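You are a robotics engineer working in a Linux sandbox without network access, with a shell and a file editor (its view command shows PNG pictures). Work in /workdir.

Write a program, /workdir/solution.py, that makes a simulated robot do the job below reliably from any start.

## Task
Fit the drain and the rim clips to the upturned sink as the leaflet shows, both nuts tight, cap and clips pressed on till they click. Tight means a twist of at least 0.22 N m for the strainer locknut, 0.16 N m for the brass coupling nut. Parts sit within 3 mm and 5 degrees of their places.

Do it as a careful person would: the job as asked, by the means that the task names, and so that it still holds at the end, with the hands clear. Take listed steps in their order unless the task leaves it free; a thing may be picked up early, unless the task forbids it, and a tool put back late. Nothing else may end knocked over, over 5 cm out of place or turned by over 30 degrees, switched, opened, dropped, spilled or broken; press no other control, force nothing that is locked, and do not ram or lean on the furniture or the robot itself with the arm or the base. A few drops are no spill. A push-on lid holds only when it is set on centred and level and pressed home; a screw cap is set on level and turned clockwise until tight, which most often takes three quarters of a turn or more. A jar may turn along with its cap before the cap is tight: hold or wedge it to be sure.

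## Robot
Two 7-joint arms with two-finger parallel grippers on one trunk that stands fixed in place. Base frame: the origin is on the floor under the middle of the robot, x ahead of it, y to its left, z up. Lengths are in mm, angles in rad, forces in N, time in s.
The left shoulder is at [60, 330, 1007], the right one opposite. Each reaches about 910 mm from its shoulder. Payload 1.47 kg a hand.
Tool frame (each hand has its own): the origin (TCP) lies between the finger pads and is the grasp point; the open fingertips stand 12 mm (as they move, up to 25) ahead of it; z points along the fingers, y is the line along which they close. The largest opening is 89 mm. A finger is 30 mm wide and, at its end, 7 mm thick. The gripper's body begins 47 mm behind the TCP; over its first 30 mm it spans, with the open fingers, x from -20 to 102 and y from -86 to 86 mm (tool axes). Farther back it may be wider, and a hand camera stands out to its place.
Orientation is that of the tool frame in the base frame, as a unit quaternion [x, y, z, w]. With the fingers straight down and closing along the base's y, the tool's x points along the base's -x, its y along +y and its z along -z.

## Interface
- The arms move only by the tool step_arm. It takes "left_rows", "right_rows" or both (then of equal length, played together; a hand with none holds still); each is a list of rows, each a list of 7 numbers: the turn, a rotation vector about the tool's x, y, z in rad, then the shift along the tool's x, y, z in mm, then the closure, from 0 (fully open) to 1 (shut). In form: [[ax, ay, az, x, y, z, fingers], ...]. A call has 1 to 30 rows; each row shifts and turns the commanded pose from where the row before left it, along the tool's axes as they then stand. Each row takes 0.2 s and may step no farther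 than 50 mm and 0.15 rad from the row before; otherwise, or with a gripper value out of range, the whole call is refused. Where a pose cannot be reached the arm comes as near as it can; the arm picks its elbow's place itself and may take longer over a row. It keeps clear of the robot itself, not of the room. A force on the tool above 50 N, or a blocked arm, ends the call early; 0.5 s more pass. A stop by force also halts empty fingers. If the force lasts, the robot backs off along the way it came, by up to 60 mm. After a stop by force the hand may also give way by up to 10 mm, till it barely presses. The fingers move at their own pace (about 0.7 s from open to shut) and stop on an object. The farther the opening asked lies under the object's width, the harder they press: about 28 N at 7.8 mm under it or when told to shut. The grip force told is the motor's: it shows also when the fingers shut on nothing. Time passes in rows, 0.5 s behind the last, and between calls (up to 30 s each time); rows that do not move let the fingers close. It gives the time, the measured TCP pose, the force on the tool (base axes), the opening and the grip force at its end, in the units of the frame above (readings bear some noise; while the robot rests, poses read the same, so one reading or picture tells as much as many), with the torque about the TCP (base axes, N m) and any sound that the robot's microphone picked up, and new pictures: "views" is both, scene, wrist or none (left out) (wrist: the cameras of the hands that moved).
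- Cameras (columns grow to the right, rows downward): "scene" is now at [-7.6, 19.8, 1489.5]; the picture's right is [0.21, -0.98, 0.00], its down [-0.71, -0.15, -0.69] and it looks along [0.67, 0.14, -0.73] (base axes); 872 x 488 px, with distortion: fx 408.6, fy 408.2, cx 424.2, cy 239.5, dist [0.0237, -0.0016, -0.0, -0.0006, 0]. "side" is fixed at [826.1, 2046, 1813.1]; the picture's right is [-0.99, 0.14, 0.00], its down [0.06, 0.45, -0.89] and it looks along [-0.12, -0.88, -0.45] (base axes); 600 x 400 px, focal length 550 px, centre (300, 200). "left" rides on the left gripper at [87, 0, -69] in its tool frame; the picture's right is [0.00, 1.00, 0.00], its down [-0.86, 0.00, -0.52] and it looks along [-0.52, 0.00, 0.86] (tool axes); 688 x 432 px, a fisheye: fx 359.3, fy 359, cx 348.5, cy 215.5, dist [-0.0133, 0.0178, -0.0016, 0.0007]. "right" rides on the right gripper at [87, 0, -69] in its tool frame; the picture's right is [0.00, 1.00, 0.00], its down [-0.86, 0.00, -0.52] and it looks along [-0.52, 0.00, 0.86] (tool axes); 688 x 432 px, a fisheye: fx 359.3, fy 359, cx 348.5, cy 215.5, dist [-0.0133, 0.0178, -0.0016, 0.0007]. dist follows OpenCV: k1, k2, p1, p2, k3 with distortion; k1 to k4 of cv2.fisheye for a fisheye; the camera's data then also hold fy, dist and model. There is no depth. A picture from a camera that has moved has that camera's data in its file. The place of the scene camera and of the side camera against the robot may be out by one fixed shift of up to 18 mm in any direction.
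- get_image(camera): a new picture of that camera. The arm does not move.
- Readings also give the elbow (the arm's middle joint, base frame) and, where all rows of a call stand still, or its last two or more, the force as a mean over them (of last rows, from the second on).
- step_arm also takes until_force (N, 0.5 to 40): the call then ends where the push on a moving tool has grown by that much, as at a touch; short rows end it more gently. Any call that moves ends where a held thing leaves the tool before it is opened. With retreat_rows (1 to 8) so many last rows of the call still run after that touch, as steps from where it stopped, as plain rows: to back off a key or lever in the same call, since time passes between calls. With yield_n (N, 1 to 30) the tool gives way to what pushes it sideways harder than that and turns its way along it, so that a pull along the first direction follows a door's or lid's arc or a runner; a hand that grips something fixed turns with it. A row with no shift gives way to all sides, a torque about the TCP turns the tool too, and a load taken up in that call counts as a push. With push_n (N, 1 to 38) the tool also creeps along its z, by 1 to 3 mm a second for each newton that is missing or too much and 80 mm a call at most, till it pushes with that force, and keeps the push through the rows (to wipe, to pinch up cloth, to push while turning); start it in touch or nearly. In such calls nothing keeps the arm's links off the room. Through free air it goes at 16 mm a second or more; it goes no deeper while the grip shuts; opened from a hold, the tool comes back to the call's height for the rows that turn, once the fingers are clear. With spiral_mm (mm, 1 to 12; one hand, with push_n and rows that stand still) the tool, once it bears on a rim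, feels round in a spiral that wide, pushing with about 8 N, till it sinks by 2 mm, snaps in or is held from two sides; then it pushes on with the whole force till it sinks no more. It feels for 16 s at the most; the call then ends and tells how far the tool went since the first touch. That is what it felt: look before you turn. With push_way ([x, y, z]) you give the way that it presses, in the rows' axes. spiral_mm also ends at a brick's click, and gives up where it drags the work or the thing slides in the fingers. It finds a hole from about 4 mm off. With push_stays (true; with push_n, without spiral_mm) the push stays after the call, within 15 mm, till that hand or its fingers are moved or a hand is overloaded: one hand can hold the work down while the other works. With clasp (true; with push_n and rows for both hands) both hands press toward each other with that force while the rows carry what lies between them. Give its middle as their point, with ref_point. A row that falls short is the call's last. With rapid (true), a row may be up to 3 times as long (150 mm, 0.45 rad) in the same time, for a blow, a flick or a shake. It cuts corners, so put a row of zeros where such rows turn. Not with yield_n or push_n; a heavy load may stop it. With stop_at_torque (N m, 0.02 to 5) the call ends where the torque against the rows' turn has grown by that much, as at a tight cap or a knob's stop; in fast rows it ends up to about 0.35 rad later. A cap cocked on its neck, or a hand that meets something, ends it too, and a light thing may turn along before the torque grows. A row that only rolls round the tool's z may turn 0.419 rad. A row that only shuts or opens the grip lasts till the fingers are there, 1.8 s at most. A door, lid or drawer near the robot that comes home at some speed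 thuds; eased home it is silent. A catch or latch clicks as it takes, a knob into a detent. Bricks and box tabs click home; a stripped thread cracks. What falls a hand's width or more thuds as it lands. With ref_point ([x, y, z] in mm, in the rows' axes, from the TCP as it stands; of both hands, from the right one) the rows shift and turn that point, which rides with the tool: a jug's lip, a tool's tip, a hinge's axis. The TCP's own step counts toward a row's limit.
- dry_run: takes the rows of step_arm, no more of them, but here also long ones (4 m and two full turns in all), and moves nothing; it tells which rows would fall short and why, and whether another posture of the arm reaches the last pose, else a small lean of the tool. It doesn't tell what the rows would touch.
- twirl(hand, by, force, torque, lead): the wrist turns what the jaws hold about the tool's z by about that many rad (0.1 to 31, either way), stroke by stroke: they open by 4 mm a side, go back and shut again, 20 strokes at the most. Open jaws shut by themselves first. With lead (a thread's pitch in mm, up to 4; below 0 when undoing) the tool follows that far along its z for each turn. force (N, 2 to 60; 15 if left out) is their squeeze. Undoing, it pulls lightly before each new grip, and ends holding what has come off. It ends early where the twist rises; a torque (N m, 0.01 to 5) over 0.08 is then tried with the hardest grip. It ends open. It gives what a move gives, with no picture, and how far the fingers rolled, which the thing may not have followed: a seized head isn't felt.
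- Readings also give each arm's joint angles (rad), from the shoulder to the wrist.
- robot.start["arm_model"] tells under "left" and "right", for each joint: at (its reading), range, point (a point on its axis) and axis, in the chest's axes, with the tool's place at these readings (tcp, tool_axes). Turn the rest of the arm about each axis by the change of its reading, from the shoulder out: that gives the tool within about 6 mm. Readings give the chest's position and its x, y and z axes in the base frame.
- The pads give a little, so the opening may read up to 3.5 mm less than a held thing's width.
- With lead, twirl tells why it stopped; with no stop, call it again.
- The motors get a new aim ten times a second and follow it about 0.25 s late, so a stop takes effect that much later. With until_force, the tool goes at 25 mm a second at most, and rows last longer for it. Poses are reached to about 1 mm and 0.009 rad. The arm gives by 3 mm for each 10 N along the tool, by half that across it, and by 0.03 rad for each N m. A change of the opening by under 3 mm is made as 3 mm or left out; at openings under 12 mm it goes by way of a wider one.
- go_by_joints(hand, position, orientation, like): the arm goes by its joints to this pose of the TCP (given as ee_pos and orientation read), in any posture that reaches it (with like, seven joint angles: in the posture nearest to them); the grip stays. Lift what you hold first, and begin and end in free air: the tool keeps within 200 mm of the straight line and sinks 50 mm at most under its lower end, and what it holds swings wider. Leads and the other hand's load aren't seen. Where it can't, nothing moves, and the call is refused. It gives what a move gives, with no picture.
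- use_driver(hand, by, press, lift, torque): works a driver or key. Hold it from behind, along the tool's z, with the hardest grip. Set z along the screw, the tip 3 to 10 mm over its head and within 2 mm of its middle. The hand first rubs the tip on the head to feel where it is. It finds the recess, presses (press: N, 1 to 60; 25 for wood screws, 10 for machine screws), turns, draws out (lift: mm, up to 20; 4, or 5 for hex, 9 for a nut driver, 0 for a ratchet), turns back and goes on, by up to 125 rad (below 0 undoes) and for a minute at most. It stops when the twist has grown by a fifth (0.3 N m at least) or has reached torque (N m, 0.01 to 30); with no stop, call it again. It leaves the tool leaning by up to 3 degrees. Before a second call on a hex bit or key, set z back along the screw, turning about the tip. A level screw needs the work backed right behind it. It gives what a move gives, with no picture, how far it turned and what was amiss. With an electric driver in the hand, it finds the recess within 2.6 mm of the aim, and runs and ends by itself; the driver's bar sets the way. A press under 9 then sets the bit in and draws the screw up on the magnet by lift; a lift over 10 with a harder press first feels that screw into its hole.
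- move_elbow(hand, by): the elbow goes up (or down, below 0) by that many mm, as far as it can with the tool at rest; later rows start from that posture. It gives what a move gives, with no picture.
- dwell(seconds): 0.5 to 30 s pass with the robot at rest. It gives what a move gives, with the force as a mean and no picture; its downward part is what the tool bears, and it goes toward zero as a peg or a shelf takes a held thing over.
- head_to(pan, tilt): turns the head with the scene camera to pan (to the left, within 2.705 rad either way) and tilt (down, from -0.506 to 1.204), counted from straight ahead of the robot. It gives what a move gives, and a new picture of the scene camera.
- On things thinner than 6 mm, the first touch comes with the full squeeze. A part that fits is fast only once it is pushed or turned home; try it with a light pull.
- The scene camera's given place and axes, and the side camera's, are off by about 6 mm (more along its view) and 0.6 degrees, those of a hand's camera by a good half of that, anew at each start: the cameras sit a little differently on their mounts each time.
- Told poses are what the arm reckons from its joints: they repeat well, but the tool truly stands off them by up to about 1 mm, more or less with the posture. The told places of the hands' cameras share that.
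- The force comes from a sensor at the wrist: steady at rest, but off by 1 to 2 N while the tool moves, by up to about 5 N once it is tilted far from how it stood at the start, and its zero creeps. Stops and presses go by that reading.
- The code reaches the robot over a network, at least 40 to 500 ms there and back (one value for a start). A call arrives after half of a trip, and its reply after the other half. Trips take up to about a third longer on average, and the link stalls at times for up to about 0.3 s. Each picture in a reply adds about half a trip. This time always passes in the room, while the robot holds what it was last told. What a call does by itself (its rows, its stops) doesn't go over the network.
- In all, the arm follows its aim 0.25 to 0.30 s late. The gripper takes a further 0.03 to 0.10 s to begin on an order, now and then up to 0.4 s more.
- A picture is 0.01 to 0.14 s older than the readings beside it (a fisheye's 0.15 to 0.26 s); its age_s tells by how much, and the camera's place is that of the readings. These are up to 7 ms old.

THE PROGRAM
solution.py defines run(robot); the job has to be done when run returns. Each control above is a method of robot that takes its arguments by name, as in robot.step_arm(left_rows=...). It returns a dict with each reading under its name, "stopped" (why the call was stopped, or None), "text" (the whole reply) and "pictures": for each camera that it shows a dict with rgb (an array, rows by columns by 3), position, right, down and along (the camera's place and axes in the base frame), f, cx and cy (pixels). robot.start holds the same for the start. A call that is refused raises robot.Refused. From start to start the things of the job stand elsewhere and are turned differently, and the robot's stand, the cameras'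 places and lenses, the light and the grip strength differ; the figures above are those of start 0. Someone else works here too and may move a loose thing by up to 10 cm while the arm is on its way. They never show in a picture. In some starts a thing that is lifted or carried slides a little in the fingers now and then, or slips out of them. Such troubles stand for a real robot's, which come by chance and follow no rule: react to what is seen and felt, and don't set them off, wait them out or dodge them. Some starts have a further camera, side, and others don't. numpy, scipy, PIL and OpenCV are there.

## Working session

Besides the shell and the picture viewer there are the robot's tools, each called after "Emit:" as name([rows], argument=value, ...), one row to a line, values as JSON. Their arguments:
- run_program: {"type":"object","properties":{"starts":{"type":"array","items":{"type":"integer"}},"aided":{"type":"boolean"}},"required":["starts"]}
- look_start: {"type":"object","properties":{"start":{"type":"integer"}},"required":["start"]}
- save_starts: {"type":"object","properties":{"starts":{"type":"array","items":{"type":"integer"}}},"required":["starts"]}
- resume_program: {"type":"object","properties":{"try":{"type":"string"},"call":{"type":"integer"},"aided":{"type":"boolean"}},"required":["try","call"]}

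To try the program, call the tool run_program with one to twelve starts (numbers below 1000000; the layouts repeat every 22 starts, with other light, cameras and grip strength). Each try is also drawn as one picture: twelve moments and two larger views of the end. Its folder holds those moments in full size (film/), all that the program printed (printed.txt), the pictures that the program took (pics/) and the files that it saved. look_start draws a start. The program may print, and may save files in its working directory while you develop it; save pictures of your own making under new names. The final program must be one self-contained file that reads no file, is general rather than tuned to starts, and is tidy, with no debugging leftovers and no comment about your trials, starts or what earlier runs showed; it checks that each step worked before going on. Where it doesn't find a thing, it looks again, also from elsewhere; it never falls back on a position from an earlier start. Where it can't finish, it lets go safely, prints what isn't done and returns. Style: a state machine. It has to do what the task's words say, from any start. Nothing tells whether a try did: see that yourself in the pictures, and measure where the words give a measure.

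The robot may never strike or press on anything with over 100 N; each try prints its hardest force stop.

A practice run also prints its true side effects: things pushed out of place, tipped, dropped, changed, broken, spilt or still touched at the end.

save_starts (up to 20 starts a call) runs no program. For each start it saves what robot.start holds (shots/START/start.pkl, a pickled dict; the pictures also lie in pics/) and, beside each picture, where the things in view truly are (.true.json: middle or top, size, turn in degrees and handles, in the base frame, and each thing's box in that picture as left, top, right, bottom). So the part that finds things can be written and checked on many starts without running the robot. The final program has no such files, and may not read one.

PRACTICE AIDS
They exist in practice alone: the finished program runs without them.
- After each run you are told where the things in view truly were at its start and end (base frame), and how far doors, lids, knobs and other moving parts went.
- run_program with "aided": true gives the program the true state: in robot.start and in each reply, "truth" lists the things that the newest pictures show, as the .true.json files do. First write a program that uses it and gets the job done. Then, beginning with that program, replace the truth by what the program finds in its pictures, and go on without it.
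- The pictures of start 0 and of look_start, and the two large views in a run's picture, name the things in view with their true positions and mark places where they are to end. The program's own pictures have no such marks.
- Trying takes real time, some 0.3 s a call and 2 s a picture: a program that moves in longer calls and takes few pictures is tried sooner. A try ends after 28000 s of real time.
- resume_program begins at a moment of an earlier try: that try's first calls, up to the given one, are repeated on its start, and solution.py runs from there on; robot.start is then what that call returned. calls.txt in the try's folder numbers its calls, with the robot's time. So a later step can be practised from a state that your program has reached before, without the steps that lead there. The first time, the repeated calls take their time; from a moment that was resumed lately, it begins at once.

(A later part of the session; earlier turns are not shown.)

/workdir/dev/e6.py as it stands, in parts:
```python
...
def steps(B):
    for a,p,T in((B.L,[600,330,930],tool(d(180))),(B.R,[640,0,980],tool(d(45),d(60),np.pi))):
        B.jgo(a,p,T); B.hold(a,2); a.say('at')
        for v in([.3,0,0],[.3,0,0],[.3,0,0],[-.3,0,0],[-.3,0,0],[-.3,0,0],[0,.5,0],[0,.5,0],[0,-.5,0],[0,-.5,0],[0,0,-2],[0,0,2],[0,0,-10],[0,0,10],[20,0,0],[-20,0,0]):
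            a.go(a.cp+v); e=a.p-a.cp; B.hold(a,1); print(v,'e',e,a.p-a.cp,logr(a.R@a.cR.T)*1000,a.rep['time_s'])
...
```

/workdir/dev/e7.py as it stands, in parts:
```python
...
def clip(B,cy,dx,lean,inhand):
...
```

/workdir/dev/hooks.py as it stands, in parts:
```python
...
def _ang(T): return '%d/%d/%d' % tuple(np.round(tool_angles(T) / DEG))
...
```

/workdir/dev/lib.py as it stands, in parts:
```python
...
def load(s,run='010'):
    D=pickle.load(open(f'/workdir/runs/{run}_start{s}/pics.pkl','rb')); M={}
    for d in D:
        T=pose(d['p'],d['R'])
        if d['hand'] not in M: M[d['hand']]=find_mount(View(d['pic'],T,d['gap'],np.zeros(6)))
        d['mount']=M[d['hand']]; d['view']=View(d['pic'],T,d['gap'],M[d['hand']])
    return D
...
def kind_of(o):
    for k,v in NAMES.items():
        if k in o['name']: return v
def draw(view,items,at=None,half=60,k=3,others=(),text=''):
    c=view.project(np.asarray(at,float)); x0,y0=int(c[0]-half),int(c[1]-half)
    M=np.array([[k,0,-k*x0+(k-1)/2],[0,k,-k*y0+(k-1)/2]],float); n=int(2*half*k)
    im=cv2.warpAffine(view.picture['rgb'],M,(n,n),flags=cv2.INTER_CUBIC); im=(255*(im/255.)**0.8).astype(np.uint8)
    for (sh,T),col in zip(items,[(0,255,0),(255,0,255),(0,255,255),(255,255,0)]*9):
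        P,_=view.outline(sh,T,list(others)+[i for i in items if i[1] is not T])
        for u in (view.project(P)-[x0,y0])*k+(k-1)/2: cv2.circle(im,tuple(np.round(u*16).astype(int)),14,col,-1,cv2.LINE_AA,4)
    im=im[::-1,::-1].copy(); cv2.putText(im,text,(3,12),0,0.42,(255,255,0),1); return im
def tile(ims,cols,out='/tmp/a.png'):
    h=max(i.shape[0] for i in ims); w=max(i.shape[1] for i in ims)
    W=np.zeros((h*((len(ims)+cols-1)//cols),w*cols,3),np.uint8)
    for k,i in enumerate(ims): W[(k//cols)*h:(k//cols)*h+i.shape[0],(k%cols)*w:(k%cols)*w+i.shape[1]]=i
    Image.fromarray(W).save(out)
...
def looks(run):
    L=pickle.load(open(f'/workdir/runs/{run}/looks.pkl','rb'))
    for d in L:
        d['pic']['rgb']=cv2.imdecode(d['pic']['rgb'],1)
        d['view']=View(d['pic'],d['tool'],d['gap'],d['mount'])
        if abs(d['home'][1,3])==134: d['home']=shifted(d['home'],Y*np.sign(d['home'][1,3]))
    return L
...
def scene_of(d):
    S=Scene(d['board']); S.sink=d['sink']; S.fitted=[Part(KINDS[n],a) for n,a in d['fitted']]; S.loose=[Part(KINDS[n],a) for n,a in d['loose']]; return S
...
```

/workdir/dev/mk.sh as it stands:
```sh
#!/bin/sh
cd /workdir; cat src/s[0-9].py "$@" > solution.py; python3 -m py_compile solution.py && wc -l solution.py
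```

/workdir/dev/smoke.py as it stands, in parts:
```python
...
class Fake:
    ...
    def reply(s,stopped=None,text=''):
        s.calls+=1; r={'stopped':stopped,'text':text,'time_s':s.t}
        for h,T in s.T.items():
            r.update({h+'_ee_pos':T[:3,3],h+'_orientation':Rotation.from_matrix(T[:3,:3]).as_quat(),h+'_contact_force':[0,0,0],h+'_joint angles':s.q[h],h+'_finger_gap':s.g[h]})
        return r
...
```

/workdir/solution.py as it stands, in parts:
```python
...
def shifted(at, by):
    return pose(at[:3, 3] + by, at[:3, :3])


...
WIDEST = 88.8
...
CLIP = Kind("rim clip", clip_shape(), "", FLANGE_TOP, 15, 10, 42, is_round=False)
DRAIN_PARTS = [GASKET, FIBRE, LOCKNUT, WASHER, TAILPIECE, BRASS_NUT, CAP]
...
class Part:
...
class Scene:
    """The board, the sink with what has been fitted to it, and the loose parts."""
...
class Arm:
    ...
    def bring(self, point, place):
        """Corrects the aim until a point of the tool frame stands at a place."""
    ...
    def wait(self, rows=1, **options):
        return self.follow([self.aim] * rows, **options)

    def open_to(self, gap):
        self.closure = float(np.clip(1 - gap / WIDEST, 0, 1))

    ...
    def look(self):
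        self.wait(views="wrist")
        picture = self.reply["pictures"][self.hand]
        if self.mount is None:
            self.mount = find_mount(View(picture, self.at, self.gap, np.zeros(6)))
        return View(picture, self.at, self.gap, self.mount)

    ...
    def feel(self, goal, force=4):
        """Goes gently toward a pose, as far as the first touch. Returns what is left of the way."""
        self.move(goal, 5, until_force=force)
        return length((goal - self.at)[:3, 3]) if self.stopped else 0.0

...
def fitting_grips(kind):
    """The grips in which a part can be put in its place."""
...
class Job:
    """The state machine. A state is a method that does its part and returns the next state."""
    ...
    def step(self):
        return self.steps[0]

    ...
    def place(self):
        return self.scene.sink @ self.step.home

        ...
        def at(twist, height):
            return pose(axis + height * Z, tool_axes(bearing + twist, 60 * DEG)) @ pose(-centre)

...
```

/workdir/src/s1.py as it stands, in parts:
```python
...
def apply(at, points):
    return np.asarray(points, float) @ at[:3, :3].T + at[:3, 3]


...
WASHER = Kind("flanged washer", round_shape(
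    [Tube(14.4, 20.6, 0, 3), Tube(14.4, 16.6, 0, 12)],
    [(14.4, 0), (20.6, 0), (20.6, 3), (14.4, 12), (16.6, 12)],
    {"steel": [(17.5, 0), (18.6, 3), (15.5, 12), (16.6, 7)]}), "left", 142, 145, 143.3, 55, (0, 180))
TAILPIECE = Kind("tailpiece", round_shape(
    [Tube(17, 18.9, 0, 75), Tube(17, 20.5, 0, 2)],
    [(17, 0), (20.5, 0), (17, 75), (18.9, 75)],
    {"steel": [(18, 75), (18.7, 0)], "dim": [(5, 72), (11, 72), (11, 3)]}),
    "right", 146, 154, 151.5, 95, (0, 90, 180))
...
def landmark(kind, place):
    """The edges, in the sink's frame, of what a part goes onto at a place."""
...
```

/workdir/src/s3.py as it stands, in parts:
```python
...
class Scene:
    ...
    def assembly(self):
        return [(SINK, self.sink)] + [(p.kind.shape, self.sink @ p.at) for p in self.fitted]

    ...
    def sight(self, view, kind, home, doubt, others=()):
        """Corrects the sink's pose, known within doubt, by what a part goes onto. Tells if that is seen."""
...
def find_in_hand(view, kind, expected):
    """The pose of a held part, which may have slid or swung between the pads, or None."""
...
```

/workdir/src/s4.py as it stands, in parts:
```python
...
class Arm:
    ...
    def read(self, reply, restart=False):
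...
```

```bash
cd /workdir; ls -la dev; grep -l spiral runs/*/calls.txt; grep -l "first" dev/*.py; sed -n 1,5p runs/022_start47/calls.txt | cut -c1-200; wc -l runs/022_start47/calls.txt; for s in 47 48 52 59 61 63; do awk '/flanged washer fitted/{f=1} f{print} / insert/{if(f)exit}' runs/022_start$s/printed.txt | grep sight | cut -c1-100; done; ls runs/022_start47 runs/022_start47/film
```

```text
total 156
drwxr-xr-x 2 agent agent  4096 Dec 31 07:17 .
drwxr-xr-x 9 agent agent  4096 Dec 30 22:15 ..
-rw-r--r-- 1 agent agent 10841 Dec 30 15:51 base.py
-rw-r--r-- 1 agent agent  1230 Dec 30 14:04 e1.py
-rw-r--r-- 1 agent agent  1300 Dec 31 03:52 e10.py
-rw-r--r-- 1 agent agent  1703 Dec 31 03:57 e11.py
-rw-r--r-- 1 agent agent  2180 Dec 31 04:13 e12.py
-rw-r--r-- 1 agent agent  1201 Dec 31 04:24 e13.py
-rw-r--r-- 1 agent agent   615 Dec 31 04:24 e14.py
-rw-r--r-- 1 agent agent  1938 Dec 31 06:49 e15.py
-rw-r--r-- 1 agent agent  1603 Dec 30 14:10 e2.py
-rw-r--r-- 1 agent agent  1245 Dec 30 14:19 e3.py
-rw-r--r-- 1 agent agent  2165 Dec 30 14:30 e4.py
-rw-r--r-- 1 agent agent  4192 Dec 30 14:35 e5.py
-rw-r--r-- 1 agent agent  7239 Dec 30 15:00 e6.py
-rw-r--r-- 1 agent agent 10371 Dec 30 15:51 e7.py
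-rw-r--r-- 1 agent agent   264 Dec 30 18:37 e8.py
-rw-r--r-- 1 agent agent   660 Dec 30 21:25 e9.py
-rw-r--r-- 1 agent agent  6808 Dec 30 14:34 geo.py
-rw-r--r-- 1 agent agent  5173 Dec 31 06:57 hooks.py
-rw-r--r-- 1 agent agent   780 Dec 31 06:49 kin.py
-rw-r--r-- 1 agent agent   939 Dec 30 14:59 layouts.py
-rw-r--r-- 1 agent agent  3978 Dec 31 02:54 lib.py
-rw-r--r-- 1 agent agent   310 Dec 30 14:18 m0.pkl
-rwxr-xr-x 1 agent agent   116 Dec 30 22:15 mk.sh
-rw-r--r-- 1 agent agent   996 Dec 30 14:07 mont.py
-rw-r--r-- 1 agent agent  2453 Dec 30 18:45 mounts.pkl
-rwxr-xr-x 1 agent agent   197 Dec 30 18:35 pr.sh
-rw-r--r-- 1 agent agent   687 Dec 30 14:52 show.py
-rw-r--r-- 1 agent agent  3817 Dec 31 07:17 smoke.py
-rw-r--r-- 1 agent agent   603 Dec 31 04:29 trace.py
dev/hooks.py
1 3.7 s go_by_joints
2 8.4 s go_by_joints
3 9.4 s step_arm
4 13.2 s step_arm
5 14.3 s step_arm
533 runs/022_start47/calls.txt
   sight True [705.8  80.2 752. ] -0.0 [[709.0, 81.0, 824.0]]
   sight True [705.7  79.2 752. ] -0.0 [[709.0, 81.0, 824.0]]
   sight True [707.3 130.8 752. ] 0.0 [[709.0, 131.0, 824.0]]
   sight True [707.7 131.5 752. ] 0.0 [[709.0, 131.0, 824.0]]
   sight True [709.7  80.7 752. ] 0.1 [[710.0, 80.0, 824.0]]
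   sight True [709.4  80.3 752. ] 0.1 [[710.0, 80.0, 824.0]]
   sight True [710.1 131.  752. ] -0.1 [[710.0, 130.0, 824.0]]
   sight True [710.9 131.6 752. ] -0.1 [[710.0, 130.0, 824.0]]
   sight True [709.4  79.8 752. ] 0.0 [[710.0, 80.0, 824.0]]
   sight True [709.6  79.7 752. ] 0.0 [[710.0, 80.0, 824.0]]
   sight True [707.2  80.6 752. ] -0.1 [[710.0, 80.0, 824.0]]
   sight True [706.8  79.8 752. ] -0.1 [[710.0, 80.0, 824.0]]
runs/022_start47:
calls.txt
film
film.png
looks.pkl
pics
printed.txt
solution.py

runs/022_start47/film:
00_0s.png
01_49s.png
02_84s.png
03_123s.png
04_176s.png
05_344s.png
06_429s.png
07_587s.png
08_849s.png
09_1055s.png
10_1248s.png
11_1427s.png
```

```bash
cd /workdir; cat src/s2.py
```

```text
# ---------------------------------------------------------------- pictures

# Ranges of brightness, red over green and green over blue: logarithms, against the wood's.
COLOURS = {"black": ((-9, -0.55), (-0.4, 0.15), (-0.6, 0.15)),
           "red": ((-0.9, 0.4), (0.25, 9), (-0.3, 0.5)),
           "orange": ((-0.8, 0.8), (0.18, 9), (0.0, 9)),
           "brass": ((-1.0, 0.9), (-0.13, 0.18), (0.12, 9)),
           "steel": ((-0.8, 9), (-0.35, -0.08), (-0.6, -0.15)),
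           "slate": ((-1.0, 0.15), (-0.35, -0.08), (-0.6, -0.15)),
           "dim": ((-9, -0.25), (-0.4, 0.3), (-0.6, 0.5))}
SOFTNESS = (0.15, 0.06, 0.08)
BINS = 8    # edge directions told apart


class View:
    """One picture of a hand's fisheye camera, with the place it was taken from."""

    def __init__(self, picture, tool, gap, mount):
        self.picture, self.tool, self.gap = picture, tool, gap
        self.image = picture["rgb"].astype(np.float32)
        self.size = np.array(self.image.shape[1::-1])
        self.focal = np.array([picture["f"], picture.get("fy", picture["f"])])
        self.centre = np.array([picture["cx"], picture["cy"]])
        self.gripper = (Shape(finger_boxes(gap - 1) + finger_boxes(gap + 2) + link_boxes(gap)), tool)
        self.maps = {}
        self.set_mount(mount)

    def set_mount(self, mount):
        self.eye = apply(self.tool, CAMERA_PLACE + mount[:3])
        self.axes = self.tool[:3, :3] @ turn(mount[3:]) @ CAMERA_AXES

    def bend(self, angle):
        k, square = self.picture["dist"], angle ** 2
        return 1 + square * (k[0] + square * (k[1] + square * (k[2] + square * k[3])))

    def project(self, points):
        local = (points - self.eye) @ self.axes
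        radius = np.hypot(local[..., 0], local[..., 1]) + 1e-9
        angle = np.minimum(np.arctan2(radius, local[..., 2]), 1.5)
        return local[..., :2] * (angle * self.bend(angle) / radius)[..., None] * self.focal + self.centre

    def ray(self, pixel):
        offset = (pixel - self.centre) / self.focal
        angle = length(offset)
        for _ in range(4):
            angle = length(offset) / self.bend(angle)
        return self.axes @ np.append(unit(offset) * np.sin(angle), np.cos(angle))

    def sees(self, points, things):
        pixels = self.project(points)
        seen = ((pixels > 6) & (pixels < self.size - 7)).all(-1)
        for shape, at in [self.gripper, *things]:
            back = inverse(at)
            seen &= ~shape.hides(apply(back, self.eye), apply(back, points))
        return seen

    def outline(self, shape, at, others=()):
        """The points of a shape's outline that are in sight, and their tangents."""
        rows = shape.outline(apply(inverse(at), self.eye))
        points, tangents = apply(at, rows[:, :3]), rows[:, 3:] @ at[:3, :3].T
        seen = self.sees(points, [(shape, at), *others])
        seen &= np.linalg.norm(np.cross(tangents, unit(points - self.eye)), axis=1) > 0.3
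        return points[seen], tangents[seen]

    def patches(self, shape, at, others=()):
        """For each colour, the points that face the camera and should show it."""
        eye = apply(inverse(at), self.eye)
        for name, points in shape.colours.items():
            points = apply(at, points[shape.distance(points + unit(eye - points)) > 0.35])
            yield name, points[self.sees(points, [(shape, at), *others])]

    def normals(self, points, tangents):
        pixels = self.project(points)
        along = unit(self.project(points + 0.1 * tangents) - pixels)
        return pixels, along @ np.array([[0, -1], [1, 0]])

    def edges_near(self, points, tangents, width, rising=False):
        """The nearest clear edge across each point: its pixel, the normal and its contrast."""
        pixels, normals = self.normals(points, tangents)
        steps = np.arange(-width - 2, width + 2.01, 0.5)
        across = pixels[:, None] + steps[:, None] * normals[:, None]
        profile = 0
        for along in (-1, 0, 1):
            at = (across + along * normals[:, None, ::-1] * [-1, 1]).astype(np.float32)
            profile = profile + cv2.remap(self.image, at[..., 0], at[..., 1], cv2.INTER_LINEAR) / 3
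        slope = 2 * gaussian_filter1d(profile, 1.4, axis=1, order=1)
        slope = slope.mean(2) if rising else np.sqrt((slope ** 2).mean(2))
        before, here, after = slope[:, 3:-5], slope[:, 4:-4], slope[:, 5:-3]
        peaks = here * (here >= before) * (here >= after)
        best = np.arange(len(points)), (peaks * np.exp(-0.5 * (steps[4:-4] / width) ** 2)).argmax(1)
        curve = np.minimum(before[best] - 2 * here[best] + after[best], -1e-6)
        offset = steps[4 + best[1]] + 0.25 * np.clip((before[best] - after[best]) / curve, -2, 2)
        contrast = peaks[best] / np.sqrt(profile.mean(2)[best[0], best[1] + 4] + 12)
        return pixels + offset[:, None] * normals, normals, np.clip(contrast / 0.45 - 0.25, 0, 1)

    def colour(self, name):
        """For each pixel, how well it fits a colour."""
        if "tones" not in self.maps:
            red, green, blue = np.log(cv2.GaussianBlur(self.image, (0, 0), 0.8) + 12).transpose(2, 0, 1)
            tones = np.stack([(red + green + blue) / 3, red - green, green - blue], -1)
            warm = tones[(tones[..., 1] + tones[..., 2] > 0.3) & (tones[..., 0] > 4)]
            self.maps["tones"] = tones - (np.median(warm, 0) if len(warm) else [4.7, 0.2, 0.25])
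        if name not in self.maps:
            low, high = np.transpose(COLOURS[name])
            inside = np.minimum(self.maps["tones"] - low, high - self.maps["tones"]) / SOFTNESS
            self.maps[name] = np.clip(0.5 + 0.5 * inside, 0, 1).min(-1).astype(np.float32)
        return self.maps[name]

    def layers(self, scale):
        """Edge strength by direction, then the colours, in a picture shrunk by scale."""
        if scale not in self.maps:
            def shrink(image):
                return cv2.GaussianBlur(image, (0, 0), 0.6 * scale)[::scale, ::scale]
            down, right = np.gradient(np.log(shrink(self.image) + 25), axis=(0, 1))
            slopes = [np.sqrt(((right * np.cos(a) + down * np.sin(a)) ** 2).mean(2))
                      for a in np.arange(BINS) * np.pi / BINS]
            lines = [np.maximum(slopes[i] - slopes[i - BINS // 2], 0) for i in range(BINS)]
            lines = [cv2.GaussianBlur((s ** 2 / (s ** 2 + 0.04 ** 2)).astype(np.float32), (0, 0), 0.6)
                     for s in lines]
            self.maps[scale] = np.stack(lines + [shrink(self.colour(name)) for name in COLOURS])
        return self.maps[scale]

    def slide(self, shape, at, reach, others=(), normal=Z, scale=None):
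        """Moves a shape in a plane, by up to reach, to where it fits best: (score, pose)."""
        points, tangents = self.outline(shape, at, others)
        if len(points) < 12:
            return 0.0, at
        middle = points.mean(0)
        zoom = self.focal[0] / length(middle - self.eye)
        scale = scale or int(np.clip(round(zoom), 1, 3))
        half = int(np.ceil(reach * zoom / scale))
        if (scale, half) not in self.maps:
            padded = np.pad(self.layers(scale), ((0, 0), (half, half), (half, half)))
            self.maps[scale, half] = sliding_window_view(padded, (2 * half + 1,) * 2, (1, 2))
        windows = self.maps[scale, half]

        def total(layer, pixels):
            columns, rows = np.round(pixels / scale).astype(int).T
            return windows[layer, rows, columns].sum(0)
        pixels, normals = self.normals(points, tangents)
        bins = np.round(np.arctan2(normals[:, 1], normals[:, 0]) * BINS / np.pi).astype(int) % BINS
        score = total(bins, pixels) / (len(pixels) + 6)
        patches = [(BINS + list(COLOURS).index(name), self.project(spots))
                   for name, spots in self.patches(shape, at, others) if len(spots)]
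        if patches:
            score *= 0.3 + 0.7 * sum(total(*p) for p in patches) / sum(len(p[1]) for p in patches)
        row, column = np.unravel_index(score.argmax(), score.shape)
        ray = self.ray(self.project(middle) + scale * np.array([column - half, row - half]))
        target = self.eye + ray * ((middle - self.eye) @ normal) / (ray @ normal)
        return float(score.max()), shifted(at, target - middle)

    def support(self, shape, at, others=()):
        """How much of a shape's outline, and of its colour, the picture bears out."""
        points, tangents = self.outline(shape, at, others)
        if len(points) < 8:
            return 0.0, 0.0
        found, _, contrast = self.edges_near(points, tangents, 2.5)
        miss = np.linalg.norm(found - self.project(points), axis=1)
        slack = 0.9 + 0.25 * self.focal[0] / length(points.mean(0) - self.eye)
        tints = [self.colour(name)[tuple(np.round(self.project(spots)).astype(int).T[::-1])]
                 for name, spots in self.patches(shape, at, others) if len(spots)]
        return (float((contrast * np.exp(-0.5 * (miss / slack) ** 2)).sum() / (len(points) + 4)),
                float(np.concatenate(tints).mean()) if tints else 1.0)

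    def score(self, shape, at, others=()):
        edges, colour = self.support(shape, at, others)
        return edges * (0.3 + 0.7 * colour)


def descend(misses, state, spread, weights, scale):
    """Robust Gauss-Newton steps on a state that is expected near zero, within spread."""
    for _ in range(3):
        miss = misses(state)
        slopes = np.stack([(misses(state + 1e-3 * step) - miss) / 1e-3 for step in np.diag(spread)], 1)
        weighted = slopes.T * (weights / (1 + (miss / scale) ** 2))
        state = state - spread * np.linalg.solve(weighted @ slopes + np.eye(len(state)),
                                                 weighted @ miss + state / spread)
    return state


def find_mount(view):
    """How the camera sits on the hand, from where it sees the open fingers."""
    rows = finger_outline(view.gap)
    points, tangents = apply(view.tool, rows[:, :3]), rows[:, 3:] @ view.tool[:3, :3].T
    mount, spread = np.zeros(6), np.array([10, 10, 10, 0.008, 0.008, 0.008])
    for width in (26, 20, 12, 6, 3, 2):
        view.set_mount(mount)
        found, normals, contrast = view.edges_near(points, tangents, width, rising=True)

        def misses(state):
            view.set_mount(state)
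            return ((view.project(points) - found) * normals).sum(1)
        mount = descend(misses, mount, spread, 6 * contrast, max(0.5, width / 5))
    return mount


def refine(views, shape, start, spread, others=(), prior=None, pivot=None, axes=np.eye(3),
           rest=None, widths=(4, 3, 2, 2)):
    """Fits a shape's pose to the edges in some views.

    spread tells how far it may be from prior (or from start): along axes, in mm, and about
    them, in degrees. rest gives a pose's height over what carries it, which should be nil.
    """
    prior = start if prior is None else prior
    pivot = prior[:3, 3] if pivot is None else pivot
    spread = np.multiply(spread, [1, 1, 1, DEG, DEG, DEG])
    change = start @ inverse(prior)
    state = np.concatenate([(apply(change, pivot) - pivot) @ axes, turn_of(change) @ axes])

    def placed(state):
        return shifted(turned(prior, axes @ state[3:], pivot), axes @ state[:3])
    for width in widths:
        at, matches = placed(state), []
        for view in views:
            points, tangents = view.outline(shape, at, others)
            if len(points):
                matches.append((view, apply(inverse(at), points), *view.edges_near(points, tangents, width)))
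        if not matches:
            break

        def misses(state):
            at = placed(state)
            return np.concatenate([((view.project(apply(at, local)) - found) * normals).sum(1)
                                   for view, local, found, normals, _ in matches]
                                  + [[0.1 * rest(at) if rest else 0.0]])
        weights = np.concatenate([0.5 * match[-1] for match in matches] + [[600.0]])
        state = descend(misses, state, spread, weights, width / 3)
    return placed(state)
```

```bash
cd /workdir; cat > /tmp/t1.py <<'E'
exec(open('dev/lib.py').read())
ims=[]
for s in (47,63,52,59):
    L=looks(f'022_start{s}')
    i=[d['n'] for d in L if d['kind']=='tailpiece' and d['state']=='carry'][0]
    for d in L[i:i+2]:
        v=d['view']; S=scene_of(d); held=d['tool']@d['held']
        seen=find_in_hand(v,TAILPIECE,held).at
        S.sight(v,TAILPIECE,d['home'],3 if d['state']=='carry' else 0.6,[(TAILPIECE.shape,seen)])
        lm=landmark(TAILPIECE,d['home'][:3,3])
        print(s,d['state'],d['mount']*[1,1,1,57,57,57],S.sink[:3,3],v.eye,[o['centre'] for o in d['truth'] if kind_of(o) is WASHER])
        ims.append(draw(v,[(lm,S.sink),(TAILPIECE.shape,seen)],apply(S.sink,150*Z),half=62,k=3,others=S.assembly(),text=f'{s} {d["state"]}'))
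tile(ims,4)
E
python3 /tmp/t1.py
```

```text
47 carry [-0.23  0.45 -2.4  -0.1   0.21  0.1 ] [705.82  80.2  752.  ] [ 601.95   19.23 1091.42] [[709.0, 80.0, 900.0]]
47 align [-0.23  0.45 -2.4  -0.1   0.21  0.1 ] [705.76  79.22 752.  ] [ 681.25   65.33 1079.52] [[709.0, 80.0, 900.0]]
63 carry [ 2.97 -1.42 -7.94 -0.46  0.27  0.33] [707.24  80.59 752.  ] [ 598.14   17.96 1097.46] [[709.0, 80.0, 900.0]]
63 align [ 2.97 -1.42 -7.94 -0.46  0.27  0.33] [706.8   79.94 752.  ] [ 679.34   67.21 1084.43] [[709.0, 80.0, 900.0]]
52 carry [ 0.68  2.57 -8.85 -0.46  0.09  0.19] [709.73  80.65 752.  ] [ 599.14   12.85 1095.77] [[710.0, 80.0, 900.0]]
52 align [ 0.68  2.57 -8.85 -0.46  0.09  0.19] [709.33  80.3  752.  ] [ 681.53   61.82 1084.39] [[710.0, 80.0, 900.0]]
59 carry [ 2.91 -0.34 -0.36 -0.44 -0.24 -0.06] [710.08 130.95 752.  ] [ 609.5    59.25 1092.53] [[710.0, 130.0, 900.0]]
59 align [ 2.91 -0.34 -0.36 -0.44 -0.24 -0.06] [710.94 131.63 752.  ] [ 686.48  117.34 1080.99] [[710.0, 130.0, 900.0]]
```

View /tmp/a.png

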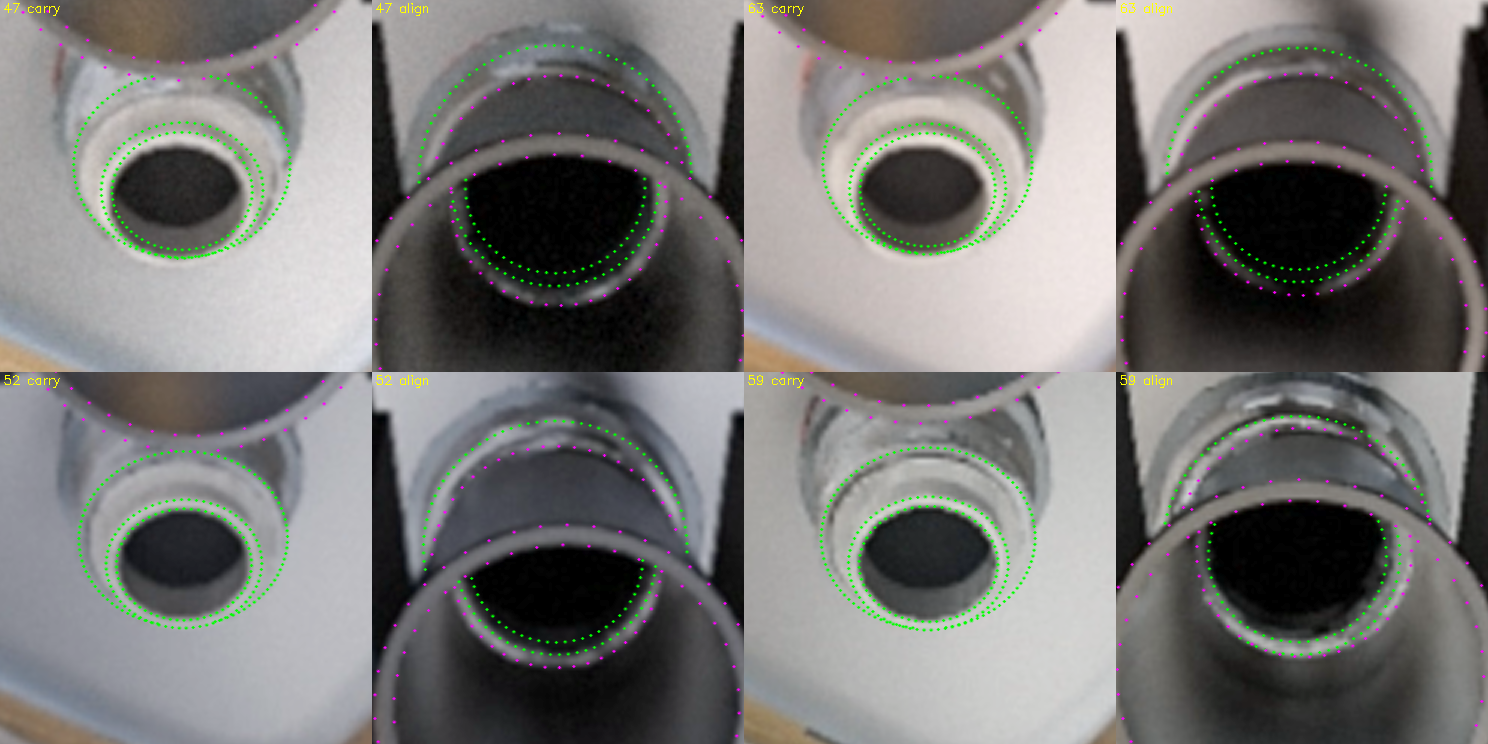

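```bash
cd /workdir; grep -l spiral runs/*/solution.py dev/*.py; cat > dev/resume.py <<'E'
"""usage: resume.py RUN LOOK STATE STOP_AT [extra files]; builds solution.py that restores the state at a look, prints the call."""
import sys,pickle,re,subprocess,numpy as np
run,n,state,stop=sys.argv[1],int(sys.argv[2]),sys.argv[3],int(sys.argv[4])
L=pickle.load(open(f'/workdir/runs/{run}/looks.pkl','rb')); d=[x for x in L if x['n']==n][0]
mounts={**d.get('mounts',{}),**{x['hand']:x['mount'] for x in L[:L.index(d) if False else n+1]}}
def a(x): return 'None' if x is None else 'np.array(%r)'%(np.round(x,6).tolist(),)
calls=[l.split() for l in open(f'/workdir/runs/{run}/calls.txt') if l[0].isdigit()]
call=min(calls,key=lambda c:abs(float(c[1])-d['time']))[0]
code=f'''
STOP_AT, TIME_CAP = {stop}, {d['time']+500}
_old_init = Job.__init__
def _init(J, robot):
    _old_init(J, robot); K = {{k.name: k for k in DRAIN_PARTS + [CLIP]}}
    J.scene = Scene({a(d['board'])}); J.scene.sink = {a(d['sink'])}
    J.scene.fitted = [{', '.join('Part(K[%r], %s)'%(k,a(t)) for k,t in d['fitted'])}]
    J.scene.loose = [{', '.join('Part(K[%r], %s, 0.7)'%(k,a(t)) for k,t in d['loose'])}]
    J.steps = J.steps[len(J.scene.fitted):]
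    for h, m in {{{', '.join('%r: %s'%(h,a(m)) for h,m in mounts.items())}}}.items(): J.arms[h].mount = m
    J.arm = J.arms[{d['hand']!r}]
    for arm in J.arms.values():
        arm.parked = arm is not J.arm; arm.closure = float(np.clip(1 - arm.gap / WIDEST, 0, 1))
    held, part = {a(d['held'])}, {a(d['part'])}
    J.part = None if part is None else Part(J.step.kind, part)
    if held is not None:
        J.arm.held = Part(J.step.kind, held); J.arm.width = fitting_grips(J.step.kind)[0].width; J.arm.open_to(J.arm.width - 10)
    J.first = getattr(J, {state!r})
Job.__init__ = _init
'''
open('/tmp/res.py','w').write(code)
subprocess.run(['/workdir/dev/mk.sh','dev/hooks.py',*sys.argv[5:],'/tmp/res.py'])
print('call',call,'time',d['time'],d['state'],d['kind'])
E
cat > /tmp/spiral.py <<'E'

def insert(self):
    arm, kind = self.arm, self.step.kind
    foot, centre = arm.held.at[:3, 3], self.place[:3, 3] - kind.home * Z
    arm.bring(foot, centre + 157 * Z)
    arm.feel(shifted(arm.aim, -10 * Z), 3)
    arm.aim = arm.at
    arm.wait(8, push_n=19, push_way=(-Z @ arm.aim[:3, :3]).tolist(), spiral_mm=4)
    print('   spiral', apply(arm.at, foot) - centre, arm.force, _ang(arm.at), arm.reply['text'][-400:])
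    arm.aim = arm.at
    return self.release
Job.insert = insert
E
python3 dev/resume.py 022_start52 22 carry 6 /tmp/spiral.py; sed -i 's/^STOP_AT, TIME_CAP = 6, .*/STOP_AT, TIME_CAP = 6, 420/' solution.py
```

```text
runs/008_start0/solution.py
runs/008_start1/solution.py
runs/008_start15/solution.py
runs/008_start7/solution.py
runs/010_start0/solution.py
runs/010_start1/solution.py
runs/010_start13/solution.py
runs/010_start15/solution.py
runs/010_start18/solution.py
runs/010_start2/solution.py
runs/010_start21/solution.py
runs/010_start3/solution.py
runs/010_start4/solution.py
runs/010_start5/solution.py
runs/010_start7/solution.py
runs/010_start8/solution.py
dev/e5.py
dev/e7.py
2058 solution.py
call 143 time 365.8 carry tailpiece
```

```bash
cd /workdir; grep -n spiral dev/e5.py dev/e7.py | cut -c1-220; grep -h -i -E "spiral|felt|sank|sunk|first touch" runs/008_start*/printed.txt runs/010_start*/printed.txt | cut -c1-260 | head -24
```

```text
dev/e5.py:4:def spiral(B,a,n,mm):
dev/e5.py:6:    B.hold(a,3,push_n=n,spiral_mm=mm,push_way=[float(v) for v in way]); a.say('spiral'); extra(a.rep)
dev/e5.py:25:    if L.p[2]-z+760>896.3: spiral(B,L,8,3)
dev/e5.py:37:    if zb>901: spiral(B,R,8,3)
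dev/e5.py:41:    if zb>953: spiral(B,R,6,3)
dev/e7.py:69:        if mode=='spiral': B.hold(L,3,push_n=8,spiral_mm=3); extra(L.rep); L.say('spiral')
dev/e7.py:93:    if (R.p-at(0))[2]>905: B.hold(R,3,push_n=6,spiral_mm=3,push_way=(R.R.T@-Z).tolist()); extra(R.rep); R.sync(); R.go(R.cp*[1,1,0]+Z*at(890),step=5,until_force=4); print('nut bottom',R.p-at(0))
dev/e7.py:139:        job={(367,375):lambda:rings(B,130),(385,257):lambda:rings(B,80),(379,378):lambda:tube(B,130,(1.2,0.8),(0,0),'spiral',True),(347,306):lambda:tube(B,130,(-1.0,1.0),(1.0,0.7),'feel',False),
dev/e7.py:140:          (419,491):lambda:tube(B,180,(0,-1.5),(-0.7,1.5),'spiral',False) if 0 else shape(B),(479,416):lambda:clip(B,130,60,5,True),(332,323):lambda:clip(B,130,60,5,False),(379,264):lambda:tube(B,80,(0,-1.5
spiral right p [701.6 120.9 966. ] f [4.  5.7 6.5] t [ 0.34 -0.17  0.01] gap 37.2 ff 28.1  T 87.4
    > the right tool went since the first touch: [-0.6, -0.9, -0.9]
spiral right p [703.5 119.2 922. ] f [0.2 0.7 0.7] t [0.07 0.08 0.08] gap 54.3 ff 28.2 STOP T 137.2
    > the right tool went since the first touch: [1.3, -2.5, -68.6]
    > stopped in row 3 (right hand): it sank and bears again, or is held from two sides; the commanded pose is now the measured one
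    > the left tool went since the first touch: [1.1, 0.0, -3.4]
    > stopped in row 3 (left hand): it sank and bears again, or is held from two sides; the commanded pose is now the measured one
spiral l p [712.6 130.3 922.7] e [0. 0. 0.] [0. 0. 0.] f [-0.6  0.1  0.8] t [-0.01 -0.03  0.  ] gap 32.9 ff 27.6 STOP T 64.0
    > the right tool went since the first touch: [-1.0, -2.8, -62.1]
    > stopped in row 3 (right hand): it sank and bears again, or is held from two sides; the commanded pose is now the measured one
    (419,491):lambda:tube(B,180,(0,-1.5),(-0.7,1.5),'spiral',False) if 0 else shape(B),(479,416):lambda:clip(B,130,60,5,True),(332,323):lambda:clip(B,130,60,5,False),(379,264):lambda:tube(B,80,(0,-1.5),(-0.7,1.5),'spiral',False)}.get(k)
    > the left tool went since the first touch: [-2.1, 0.8, -3.9]
    > stopped in row 3 (left hand): it sank and bears again, or is held from two sides; the commanded pose is now the measured one
spiral l p [707.8  79.  921.8] e [0. 0. 0.] [0. 0. 0.] f [ 0.3 -0.4  0.5] t [ 0.02 -0.03  0.02] gap 32.7 ff 28.2 STOP T 84.2
```

Emit:
resume_program(try="022_start52", call=143, aided=true)

```text
start 52: the program ran to its end; ended at 405 s after 14 calls; force stops 0; side effects: none; picture: runs/023_start52/film.png
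truly, at the start (base frame, mm): rubber drain gasket middle [590.0, 295.0, 762.0], turned -90.0 degrees; fiber friction ring middle [590.0, 387.0, 761.0], turned -90.0 degrees; flanged tailpiece washer middle [685.0, 387.0, 766.0], turned -90.0 degrees; chrome tailpiece middle [738.0, -175.0, 789.0], turned -33.0 degrees; strainer locknut middle [685.0, 295.0, 766.0], turned -90.0 degrees; brass coupling nut middle [590.0, -227.0, 760.0], turned -90.0 degrees; pipe dust cap middle [590.0, -135.0, 760.0], turned -90.0 degrees; sink rim clip middle [647.0, 460.0, 759.0], turned -51.0 degrees; sink rim clip middle [704.0, 451.0, 759.0], turned -147.0 degrees; sink rim clip middle [561.0, -337.0, 759.0], turned -4.0 degrees; sink rim clip middle [735.0, -100.0, 759.0], turned 138.0 degrees; upturned bar sink middle [710.0, 80.0, 824.0], turned -90.0 degrees
truly, at the end (base frame, mm): rubber drain gasket middle [709.0, 81.0, 854.0], turned -70.0 degrees; fiber friction ring middle [709.0, 82.0, 857.0], turned -142.0 degrees; flanged tailpiece washer middle [708.0, 82.0, 900.0], turned -106.0 degrees; chrome tailpiece middle [708.0, 83.0, 936.0], turned -14.0 degrees; strainer locknut middle [709.0, 81.0, 865.0], turned 177.0 degrees; brass coupling nut middle [590.0, -227.0, 760.0], turned -90.0 degrees; pipe dust cap middle [590.0, -135.0, 760.0], turned -90.0 degrees; sink rim clip middle [647.0, 460.0, 759.0], turned -51.0 degrees; sink rim clip middle [704.0, 451.0, 759.0], turned -148.0 degrees; sink rim clip middle [561.0, -337.0, 759.0], turned -4.0 degrees; sink rim clip middle [735.0, -100.0, 759.0], turned 138.0 degrees; upturned bar sink middle [709.0, 81.0, 824.0], turned -90.0 degrees; sink kit board middle [710.0, 80.0, 750.0], turned -90.0 degrees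; sink leaflet middle [1020.0, 133.0, 873.0], turned -97.0 degrees
700.7  76.4 965.1] f [ 0.8 -0.5  0.1] part [709.9  81.6 152.9]
   > 398.1 ['the right tool went since the first touch: [-1.6, 1.7, -7.7]'] stopped in row 8 (right hand): it sank and bears again, or is held from two sides; the commanded pose is now the measured one
   spiral [  0.7   1.5 145.7] [ 0.6 -0.7  0.8] 29/62/-1 51, -0.176]
right_elbow: [233.1, -195.0, 1208.0]
right joints allow a turn about the tool's z of: [6.109, -6.109]
the right tool went since the first touch: [-1.6, 1.7, -7.7]
chest position: [-0.1, 0.1, 1007.1]
chest axes: [[1.0, 0.0, 0.0], [0.0, 1.0, 0.0], [0.0, 0.0, 1.0]]
stopped in row 8 (right hand): it sank and bears again, or is held from two sides; the commanded pose is now the measured one
398 release
402 inspect
   look 2 r [ 678.1   63.5 1002.5] 30/60/0 q [-0.1  0.3 -0.2 -0.2]
   on_place tailpiece [708.3  83.1 936.1] sl 1 sc 0.86 err [0.3 0.1 0.1] tilt 1
tailpiece fitted

                                                                                                                                                                                                                                                                                                                                                                                                                                                                                                                                                                                                                                                                                                                                                                                                                                                                                                                                                                                                                                                                                                                                                                                                                                                                                                                                                                                                                                                                              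                                                                              
END 405.0 left: ['coupling nut', 'cap', 'rim clip', 'rim clip', 'rim clip', 'rim clip']
```

```bash
cd /workdir; cat > dev/resume.py <<'E'
"""usage: resume.py RUN:LOOK:STATE:STOP_AT:SECONDS,... [extra files]; builds a solution.py that restores the state at a look."""
import sys,pickle,re,subprocess,numpy as np
def a(x): return 'None' if x is None else 'np.array(%r)'%(np.round(x,6).tolist(),)
code='_STATES = {}\n'
for spec in sys.argv[1].split(','):
    run,n,state,stop,secs=spec.split(':')
    L=pickle.load(open(f'/workdir/runs/{run}/looks.pkl','rb'))
    n=int(n) if n.isdigit() else [x['n'] for x in L if n in x['kind'] and x['state']==state][0]
    d=L[n]; mounts={x['hand']:x['mount'] for x in L[:n+1]}
    calls=[l.split() for l in open(f'/workdir/runs/{run}/calls.txt') if l[0].isdigit()]
    call=min(calls,key=lambda c:abs(float(c[1])-d['time']))[0]
    code+=f'''_STATES[{d['time']}] = dict(stop={stop}, secs={secs}, board={a(d['board'])}, sink={a(d['sink'])}, fitted=[{', '.join('(%r, %s)'%(k,a(t)) for k,t in d['fitted'])}],
  loose=[{', '.join('(%r, %s)'%(k,a(t)) for k,t in d['loose'])}], mounts={{{', '.join('%r: %s'%(h,a(m)) for h,m in mounts.items())}}}, hand={d['hand']!r}, held={a(d['held'])}, part={a(d['part'])}, state={state!r})
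'''
    print(run,'call',call,'time',d['time'],d['state'],d['kind'])
code+='''
_old_init = Job.__init__
def _init(J, robot):
    global STOP_AT, TIME_CAP
    _old_init(J, robot); K = {k.name: k for k in DRAIN_PARTS + [CLIP]}; now = robot.start['time_s']
    s = _STATES[min(_STATES, key=lambda t: abs(t - now))]; STOP_AT, TIME_CAP = s['stop'], now + s['secs']
    J.scene = Scene(s['board']); J.scene.sink = s['sink']
    J.scene.fitted = [Part(K[k], t) for k, t in s['fitted']]; J.scene.loose = [Part(K[k], t, 0.7) for k, t in s['loose']]
    J.steps = J.steps[len(J.scene.fitted):]
    for h, m in s['mounts'].items(): J.arms[h].mount = m
    J.arm = J.arms[s['hand']]
    for arm in J.arms.values():
        arm.parked = arm is not J.arm; arm.closure = float(np.clip(1 - arm.gap / WIDEST, 0, 1))
    J.part = None if s['part'] is None else Part(J.step.kind, s['part'])
    if s['held'] is not None:
        J.arm.held = Part(J.step.kind, s['held']); J.arm.width = fitting_grips(J.step.kind)[0].width; J.arm.open_to(J.arm.width - 10)
    J.first = getattr(J, s['state'])
Job.__init__ = _init
'''
open('/tmp/res.py','w').write(code)
subprocess.run(['/workdir/dev/mk.sh','dev/hooks.py',*sys.argv[2:],'/tmp/res.py'])
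E
sed -i "s/arm.reply\['text'\]\[-400:\]/''/" /tmp/spiral.py
sed -i "s/print('\\\\n' + ' ' \* 1500 + '\\\\nEND'/print('END'/" dev/hooks.py; grep -n END dev/hooks.py
python3 dev/resume.py 022_start47:tail:carry:6:50,022_start63:tail:carry:6:50,022_start59:tail:carry:6:50,022_start61:tail:carry:6:50,022_start48:tail:carry:6:50 /tmp/spiral.py
```

```text
75:        print('END', max(a.reply['time_s'] for a in self.arms.values()), 'left:', [s.kind.name for s in self.steps])
2068 solution.py
022_start47 call 149 time 396.6 carry tailpiece
022_start63 call 144 time 338.9 carry tailpiece
022_start59 call 189 time 401.0 carry tailpiece
022_start61 call 149 time 373.3 carry tailpiece
022_start48 call 145 time 394.1 carry tailpiece
```

Emit:
resume_program(try="022_start47", call=149, aided=true)

```text
start 47: the program ran to its end; ended at 430 s after 14 calls; force stops 0; side effects: none; picture: runs/024_start47/film.png
truly, at the start (base frame, mm): rubber drain gasket middle [590.0, 295.0, 762.0], turned -90.0 degrees; fiber friction ring middle [590.0, 387.0, 761.0], turned -90.0 degrees; flanged tailpiece washer middle [685.0, 387.0, 766.0], turned -90.0 degrees; chrome tailpiece middle [685.0, -135.0, 789.0], turned -90.0 degrees; strainer locknut middle [685.0, 295.0, 766.0], turned -90.0 degrees; brass coupling nut middle [590.0, -227.0, 760.0], turned -90.0 degrees; pipe dust cap middle [769.0, -114.0, 760.0], turned -95.0 degrees; sink rim clip middle [737.0, 474.0, 759.0], turned 35.0 degrees; sink rim clip middle [555.0, 504.0, 759.0], turned 132.0 degrees; sink rim clip middle [762.0, -289.0, 759.0], turned 80.0 degrees; sink rim clip middle [756.0, -177.0, 759.0], turned 154.0 degrees
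truly, at the end (base frame, mm): rubber drain gasket middle [710.0, 81.0, 854.0], turned -71.0 degrees; fiber friction ring middle [710.0, 80.0, 857.0], turned -100.0 degrees; flanged tailpiece washer middle [709.0, 80.0, 900.0], turned -108.0 degrees; chrome tailpiece middle [709.0, 80.0, 936.0], turned -72.0 degrees; strainer locknut middle [709.0, 81.0, 865.0], turned 175.0 degrees; brass coupling nut middle [590.0, -227.0, 760.0], turned -90.0 degrees; pipe dust cap middle [769.0, -114.0, 760.0], turned -95.0 degrees; sink rim clip middle [737.0, 474.0, 759.0], turned 35.0 degrees; sink rim clip middle [555.0, 504.0, 759.0], turned 132.0 degrees; sink rim clip middle [763.0, -289.0, 759.0], turned 80.0 degrees; sink rim clip middle [756.0, -177.0, 759.0], turned 154.0 degrees; upturned bar sink middle [709.0, 81.0, 824.0], turned -90.0 degrees; sink kit board middle [710.0, 80.0, 750.0], turned -90.0 degrees; sink leaflet middle [1063.0, 56.0, 873.0], turned -107.0 degrees
397 carry
   look 0 r [617.9  29.  980.9] 30/60/0 q [ 0.2  0.4 -0.4 -0.3]
   in hand tailpiece [627.2  34.4 959.2] sl 0 sc 0.65 err [-0.8  0.4  0.2] tilt 0 slid [-0.  -0.1  0.2] [0.1 0.4 0.1]
   sight True [705.7  80.7 752. ] -0.0 [[709.0, 81.0, 824.0]]
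400 align
   feel left 0.0 [696.5  76.9 969.1] f [-0.2 -0.3 -0.5] part [705.7  82.5 157.9]
   look 1 r [696.3  76.6 969.4] 30/60/0 q [ 0.   0.4 -0.3 -0.4]
   in hand tailpiece [705.7  82.  947.6] sl 0 sc 0.88 err [-0.3  1.  -0.4] tilt 0 slid [-0.   0.1  0.2] [-0.1  0.1 -0.1]
   sight True [705.6  80.4 752. ] -0.0 [[709.0, 81.0, 824.0]]
409 insert
   feel left 6.1 [696.7  75.6 964.6] f [0.  0.  0.8] part [706.5  81.2 153.3]
   > 423.0 ['the right tool went since the first touch: [2.8, -0.8, -8.2]'] stopped in row 8 (right hand): it sank and bears again, or is held from two sides; the commanded pose is now the measured one
   spiral [  4.3   0.8 145.6] [0.2 0.1 0.8] 30/61/0 
423 release
427 inspect
   look 2 r [ 674.2   61.4 1002.3] 30/60/0 q [ 0.   0.4 -0.3 -0.4]
   on_place tailpiece [708.6  80.6 935.8] sl 1 sc 0.80 err [-0.4  0.6 -0.2] tilt 0
tailpiece fitted
END 429.9 left: ['coupling nut', 'cap', 'rim clip', 'rim clip', 'rim clip', 'rim clip']
```

Emit:
resume_program(try="022_start59", call=189, aided=true)

```text
start 59: the program ran to its end; ended at 442 s after 16 calls; force stops 0; side effects: none; picture: runs/025_start59/film.png
truly, at the start (base frame, mm): rubber drain gasket middle [590.0, 345.0, 762.0], turned -90.0 degrees; fiber friction ring middle [590.0, 437.0, 761.0], turned -90.0 degrees; flanged tailpiece washer middle [685.0, 437.0, 766.0], turned -90.0 degrees; chrome tailpiece middle [685.0, -85.0, 789.0], turned -90.0 degrees; strainer locknut middle [685.0, 345.0, 766.0], turned -90.0 degrees; brass coupling nut middle [590.0, -177.0, 760.0], turned -90.0 degrees; pipe dust cap middle [746.0, -173.0, 760.0], turned -153.0 degrees; sink rim clip middle [559.0, 540.0, 759.0], turned -88.0 degrees; sink rim clip middle [754.0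, 336.0, 759.0], turned -178.0 degrees; sink rim clip middle [628.0, -248.0, 759.0], turned 114.0 degrees; sink rim clip middle [685.0, -177.0, 773.0], turned -90.0 degrees; upturned bar sink middle [710.0, 130.0, 824.0], turned -90.0 degrees; sink kit board middle [710.0, 130.0, 750.0], turned -90.0 degrees
truly, at the end (base frame, mm): rubber drain gasket middle [710.0, 129.0, 854.0], turned -109.0 degrees; fiber friction ring middle [711.0, 129.0, 857.0], turned -117.0 degrees; flanged tailpiece washer middle [710.0, 129.0, 900.0], turned -118.0 degrees; chrome tailpiece middle [711.0, 129.0, 936.0], turned -83.0 degrees; strainer locknut middle [710.0, 130.0, 865.0], turned -107.0 degrees; brass coupling nut middle [590.0, -177.0, 760.0], turned -90.0 degrees; sink rim clip middle [559.0, 540.0, 759.0], turned -88.0 degrees; sink rim clip middle [754.0, 336.0, 759.0], turned -178.0 degrees; sink rim clip middle [628.0, -248.0, 759.0], turned 114.0 degrees; sink rim clip middle [685.0, -177.0, 773.0], turned -90.0 degrees; upturned bar sink middle [710.0, 130.0, 824.0], turned -89.0 degrees; sink kit board middle [710.0, 130.0, 750.0], turned -90.0 degrees; sink leaflet middle [1023.0, 239.0, 873.0], turned -95.0 degrees
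401 carry
   look 0 r [621.4  68.5 980.3] 35/60/0 q [ 0.4  0.5 -0.4 -0.6]
   in hand tailpiece [630.8  75.  959.4] sl 0 sc 0.57 err [-0.2 -0.   0.4] tilt 0 slid [ 0.2  0.  -0.1] [ 0.1 -0.   0.2]
   sight True [709.5 131.  752. ] -0.1 [[710.0, 130.0, 824.0]]
403 align
   feel left 0.0 [699.6 125.4 968.2] f [ 0.  -0.4 -0.8] part [709.  131.7 157.8]
   look 1 r [699.4 125.5 968.2] 35/60/0 q [ 0.1  0.6 -0.2 -0.6]
   in hand tailpiece [709.  132.  947.1] sl 0 sc 0.87 err [-0.   0.   0.1] tilt 1 slid [-0.1  0.   0.3] [0. 0. 0.]
   sight True [710.  131.1 752. ] -0.1 [[710.0, 130.0, 824.0]]
411 insert
   feel left 6.6 [701.3 124.2 964.2] f [ 0.  -0.2  0. ] part [710.9 130.7 153.6]
   > 431.6 ['the right tool went since the first touch: [-0.4, -3.1, -8.7]'] 
   spiral [  1.8  -1.  145.4] [-0.2  0.1 16.6] 36/63/0 
432 release
   not there [ -0.6  -0.9 -17.9] [ 0.4  0.6  0.3  1.7  0.5 -0.3 -0.6]
438 inspect
   look 2 r [ 679.5  109.8 1002.8] 35/60/0 q [ 0.1  0.6 -0.2 -0.6]
   on_place tailpiece [709.7 128.8 935.9] sl 1 sc 0.88 err [-1.3 -0.2 -0.1] tilt 0
tailpiece fitted
END 441.8 left: ['coupling nut', 'cap', 'rim clip', 'rim clip', 'rim clip', 'rim clip']
```

```bash
cd /workdir; ls runs | tail -3
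```

```text
023_start52
024_start47
025_start59
```

```bash
cd /workdir; ls runs | tail -3; cat runs/025_start59/calls.txt | tail -8
```

```text
023_start52
024_start47
025_start59
198 431.6 s step_arm
199 432.4 s step_arm
200 434.3 s step_arm
201 435.9 s step_arm
202 436.9 s step_arm
203 437.9 s step_arm
204 440.1 s step_arm
205 441.8 s step_arm
```

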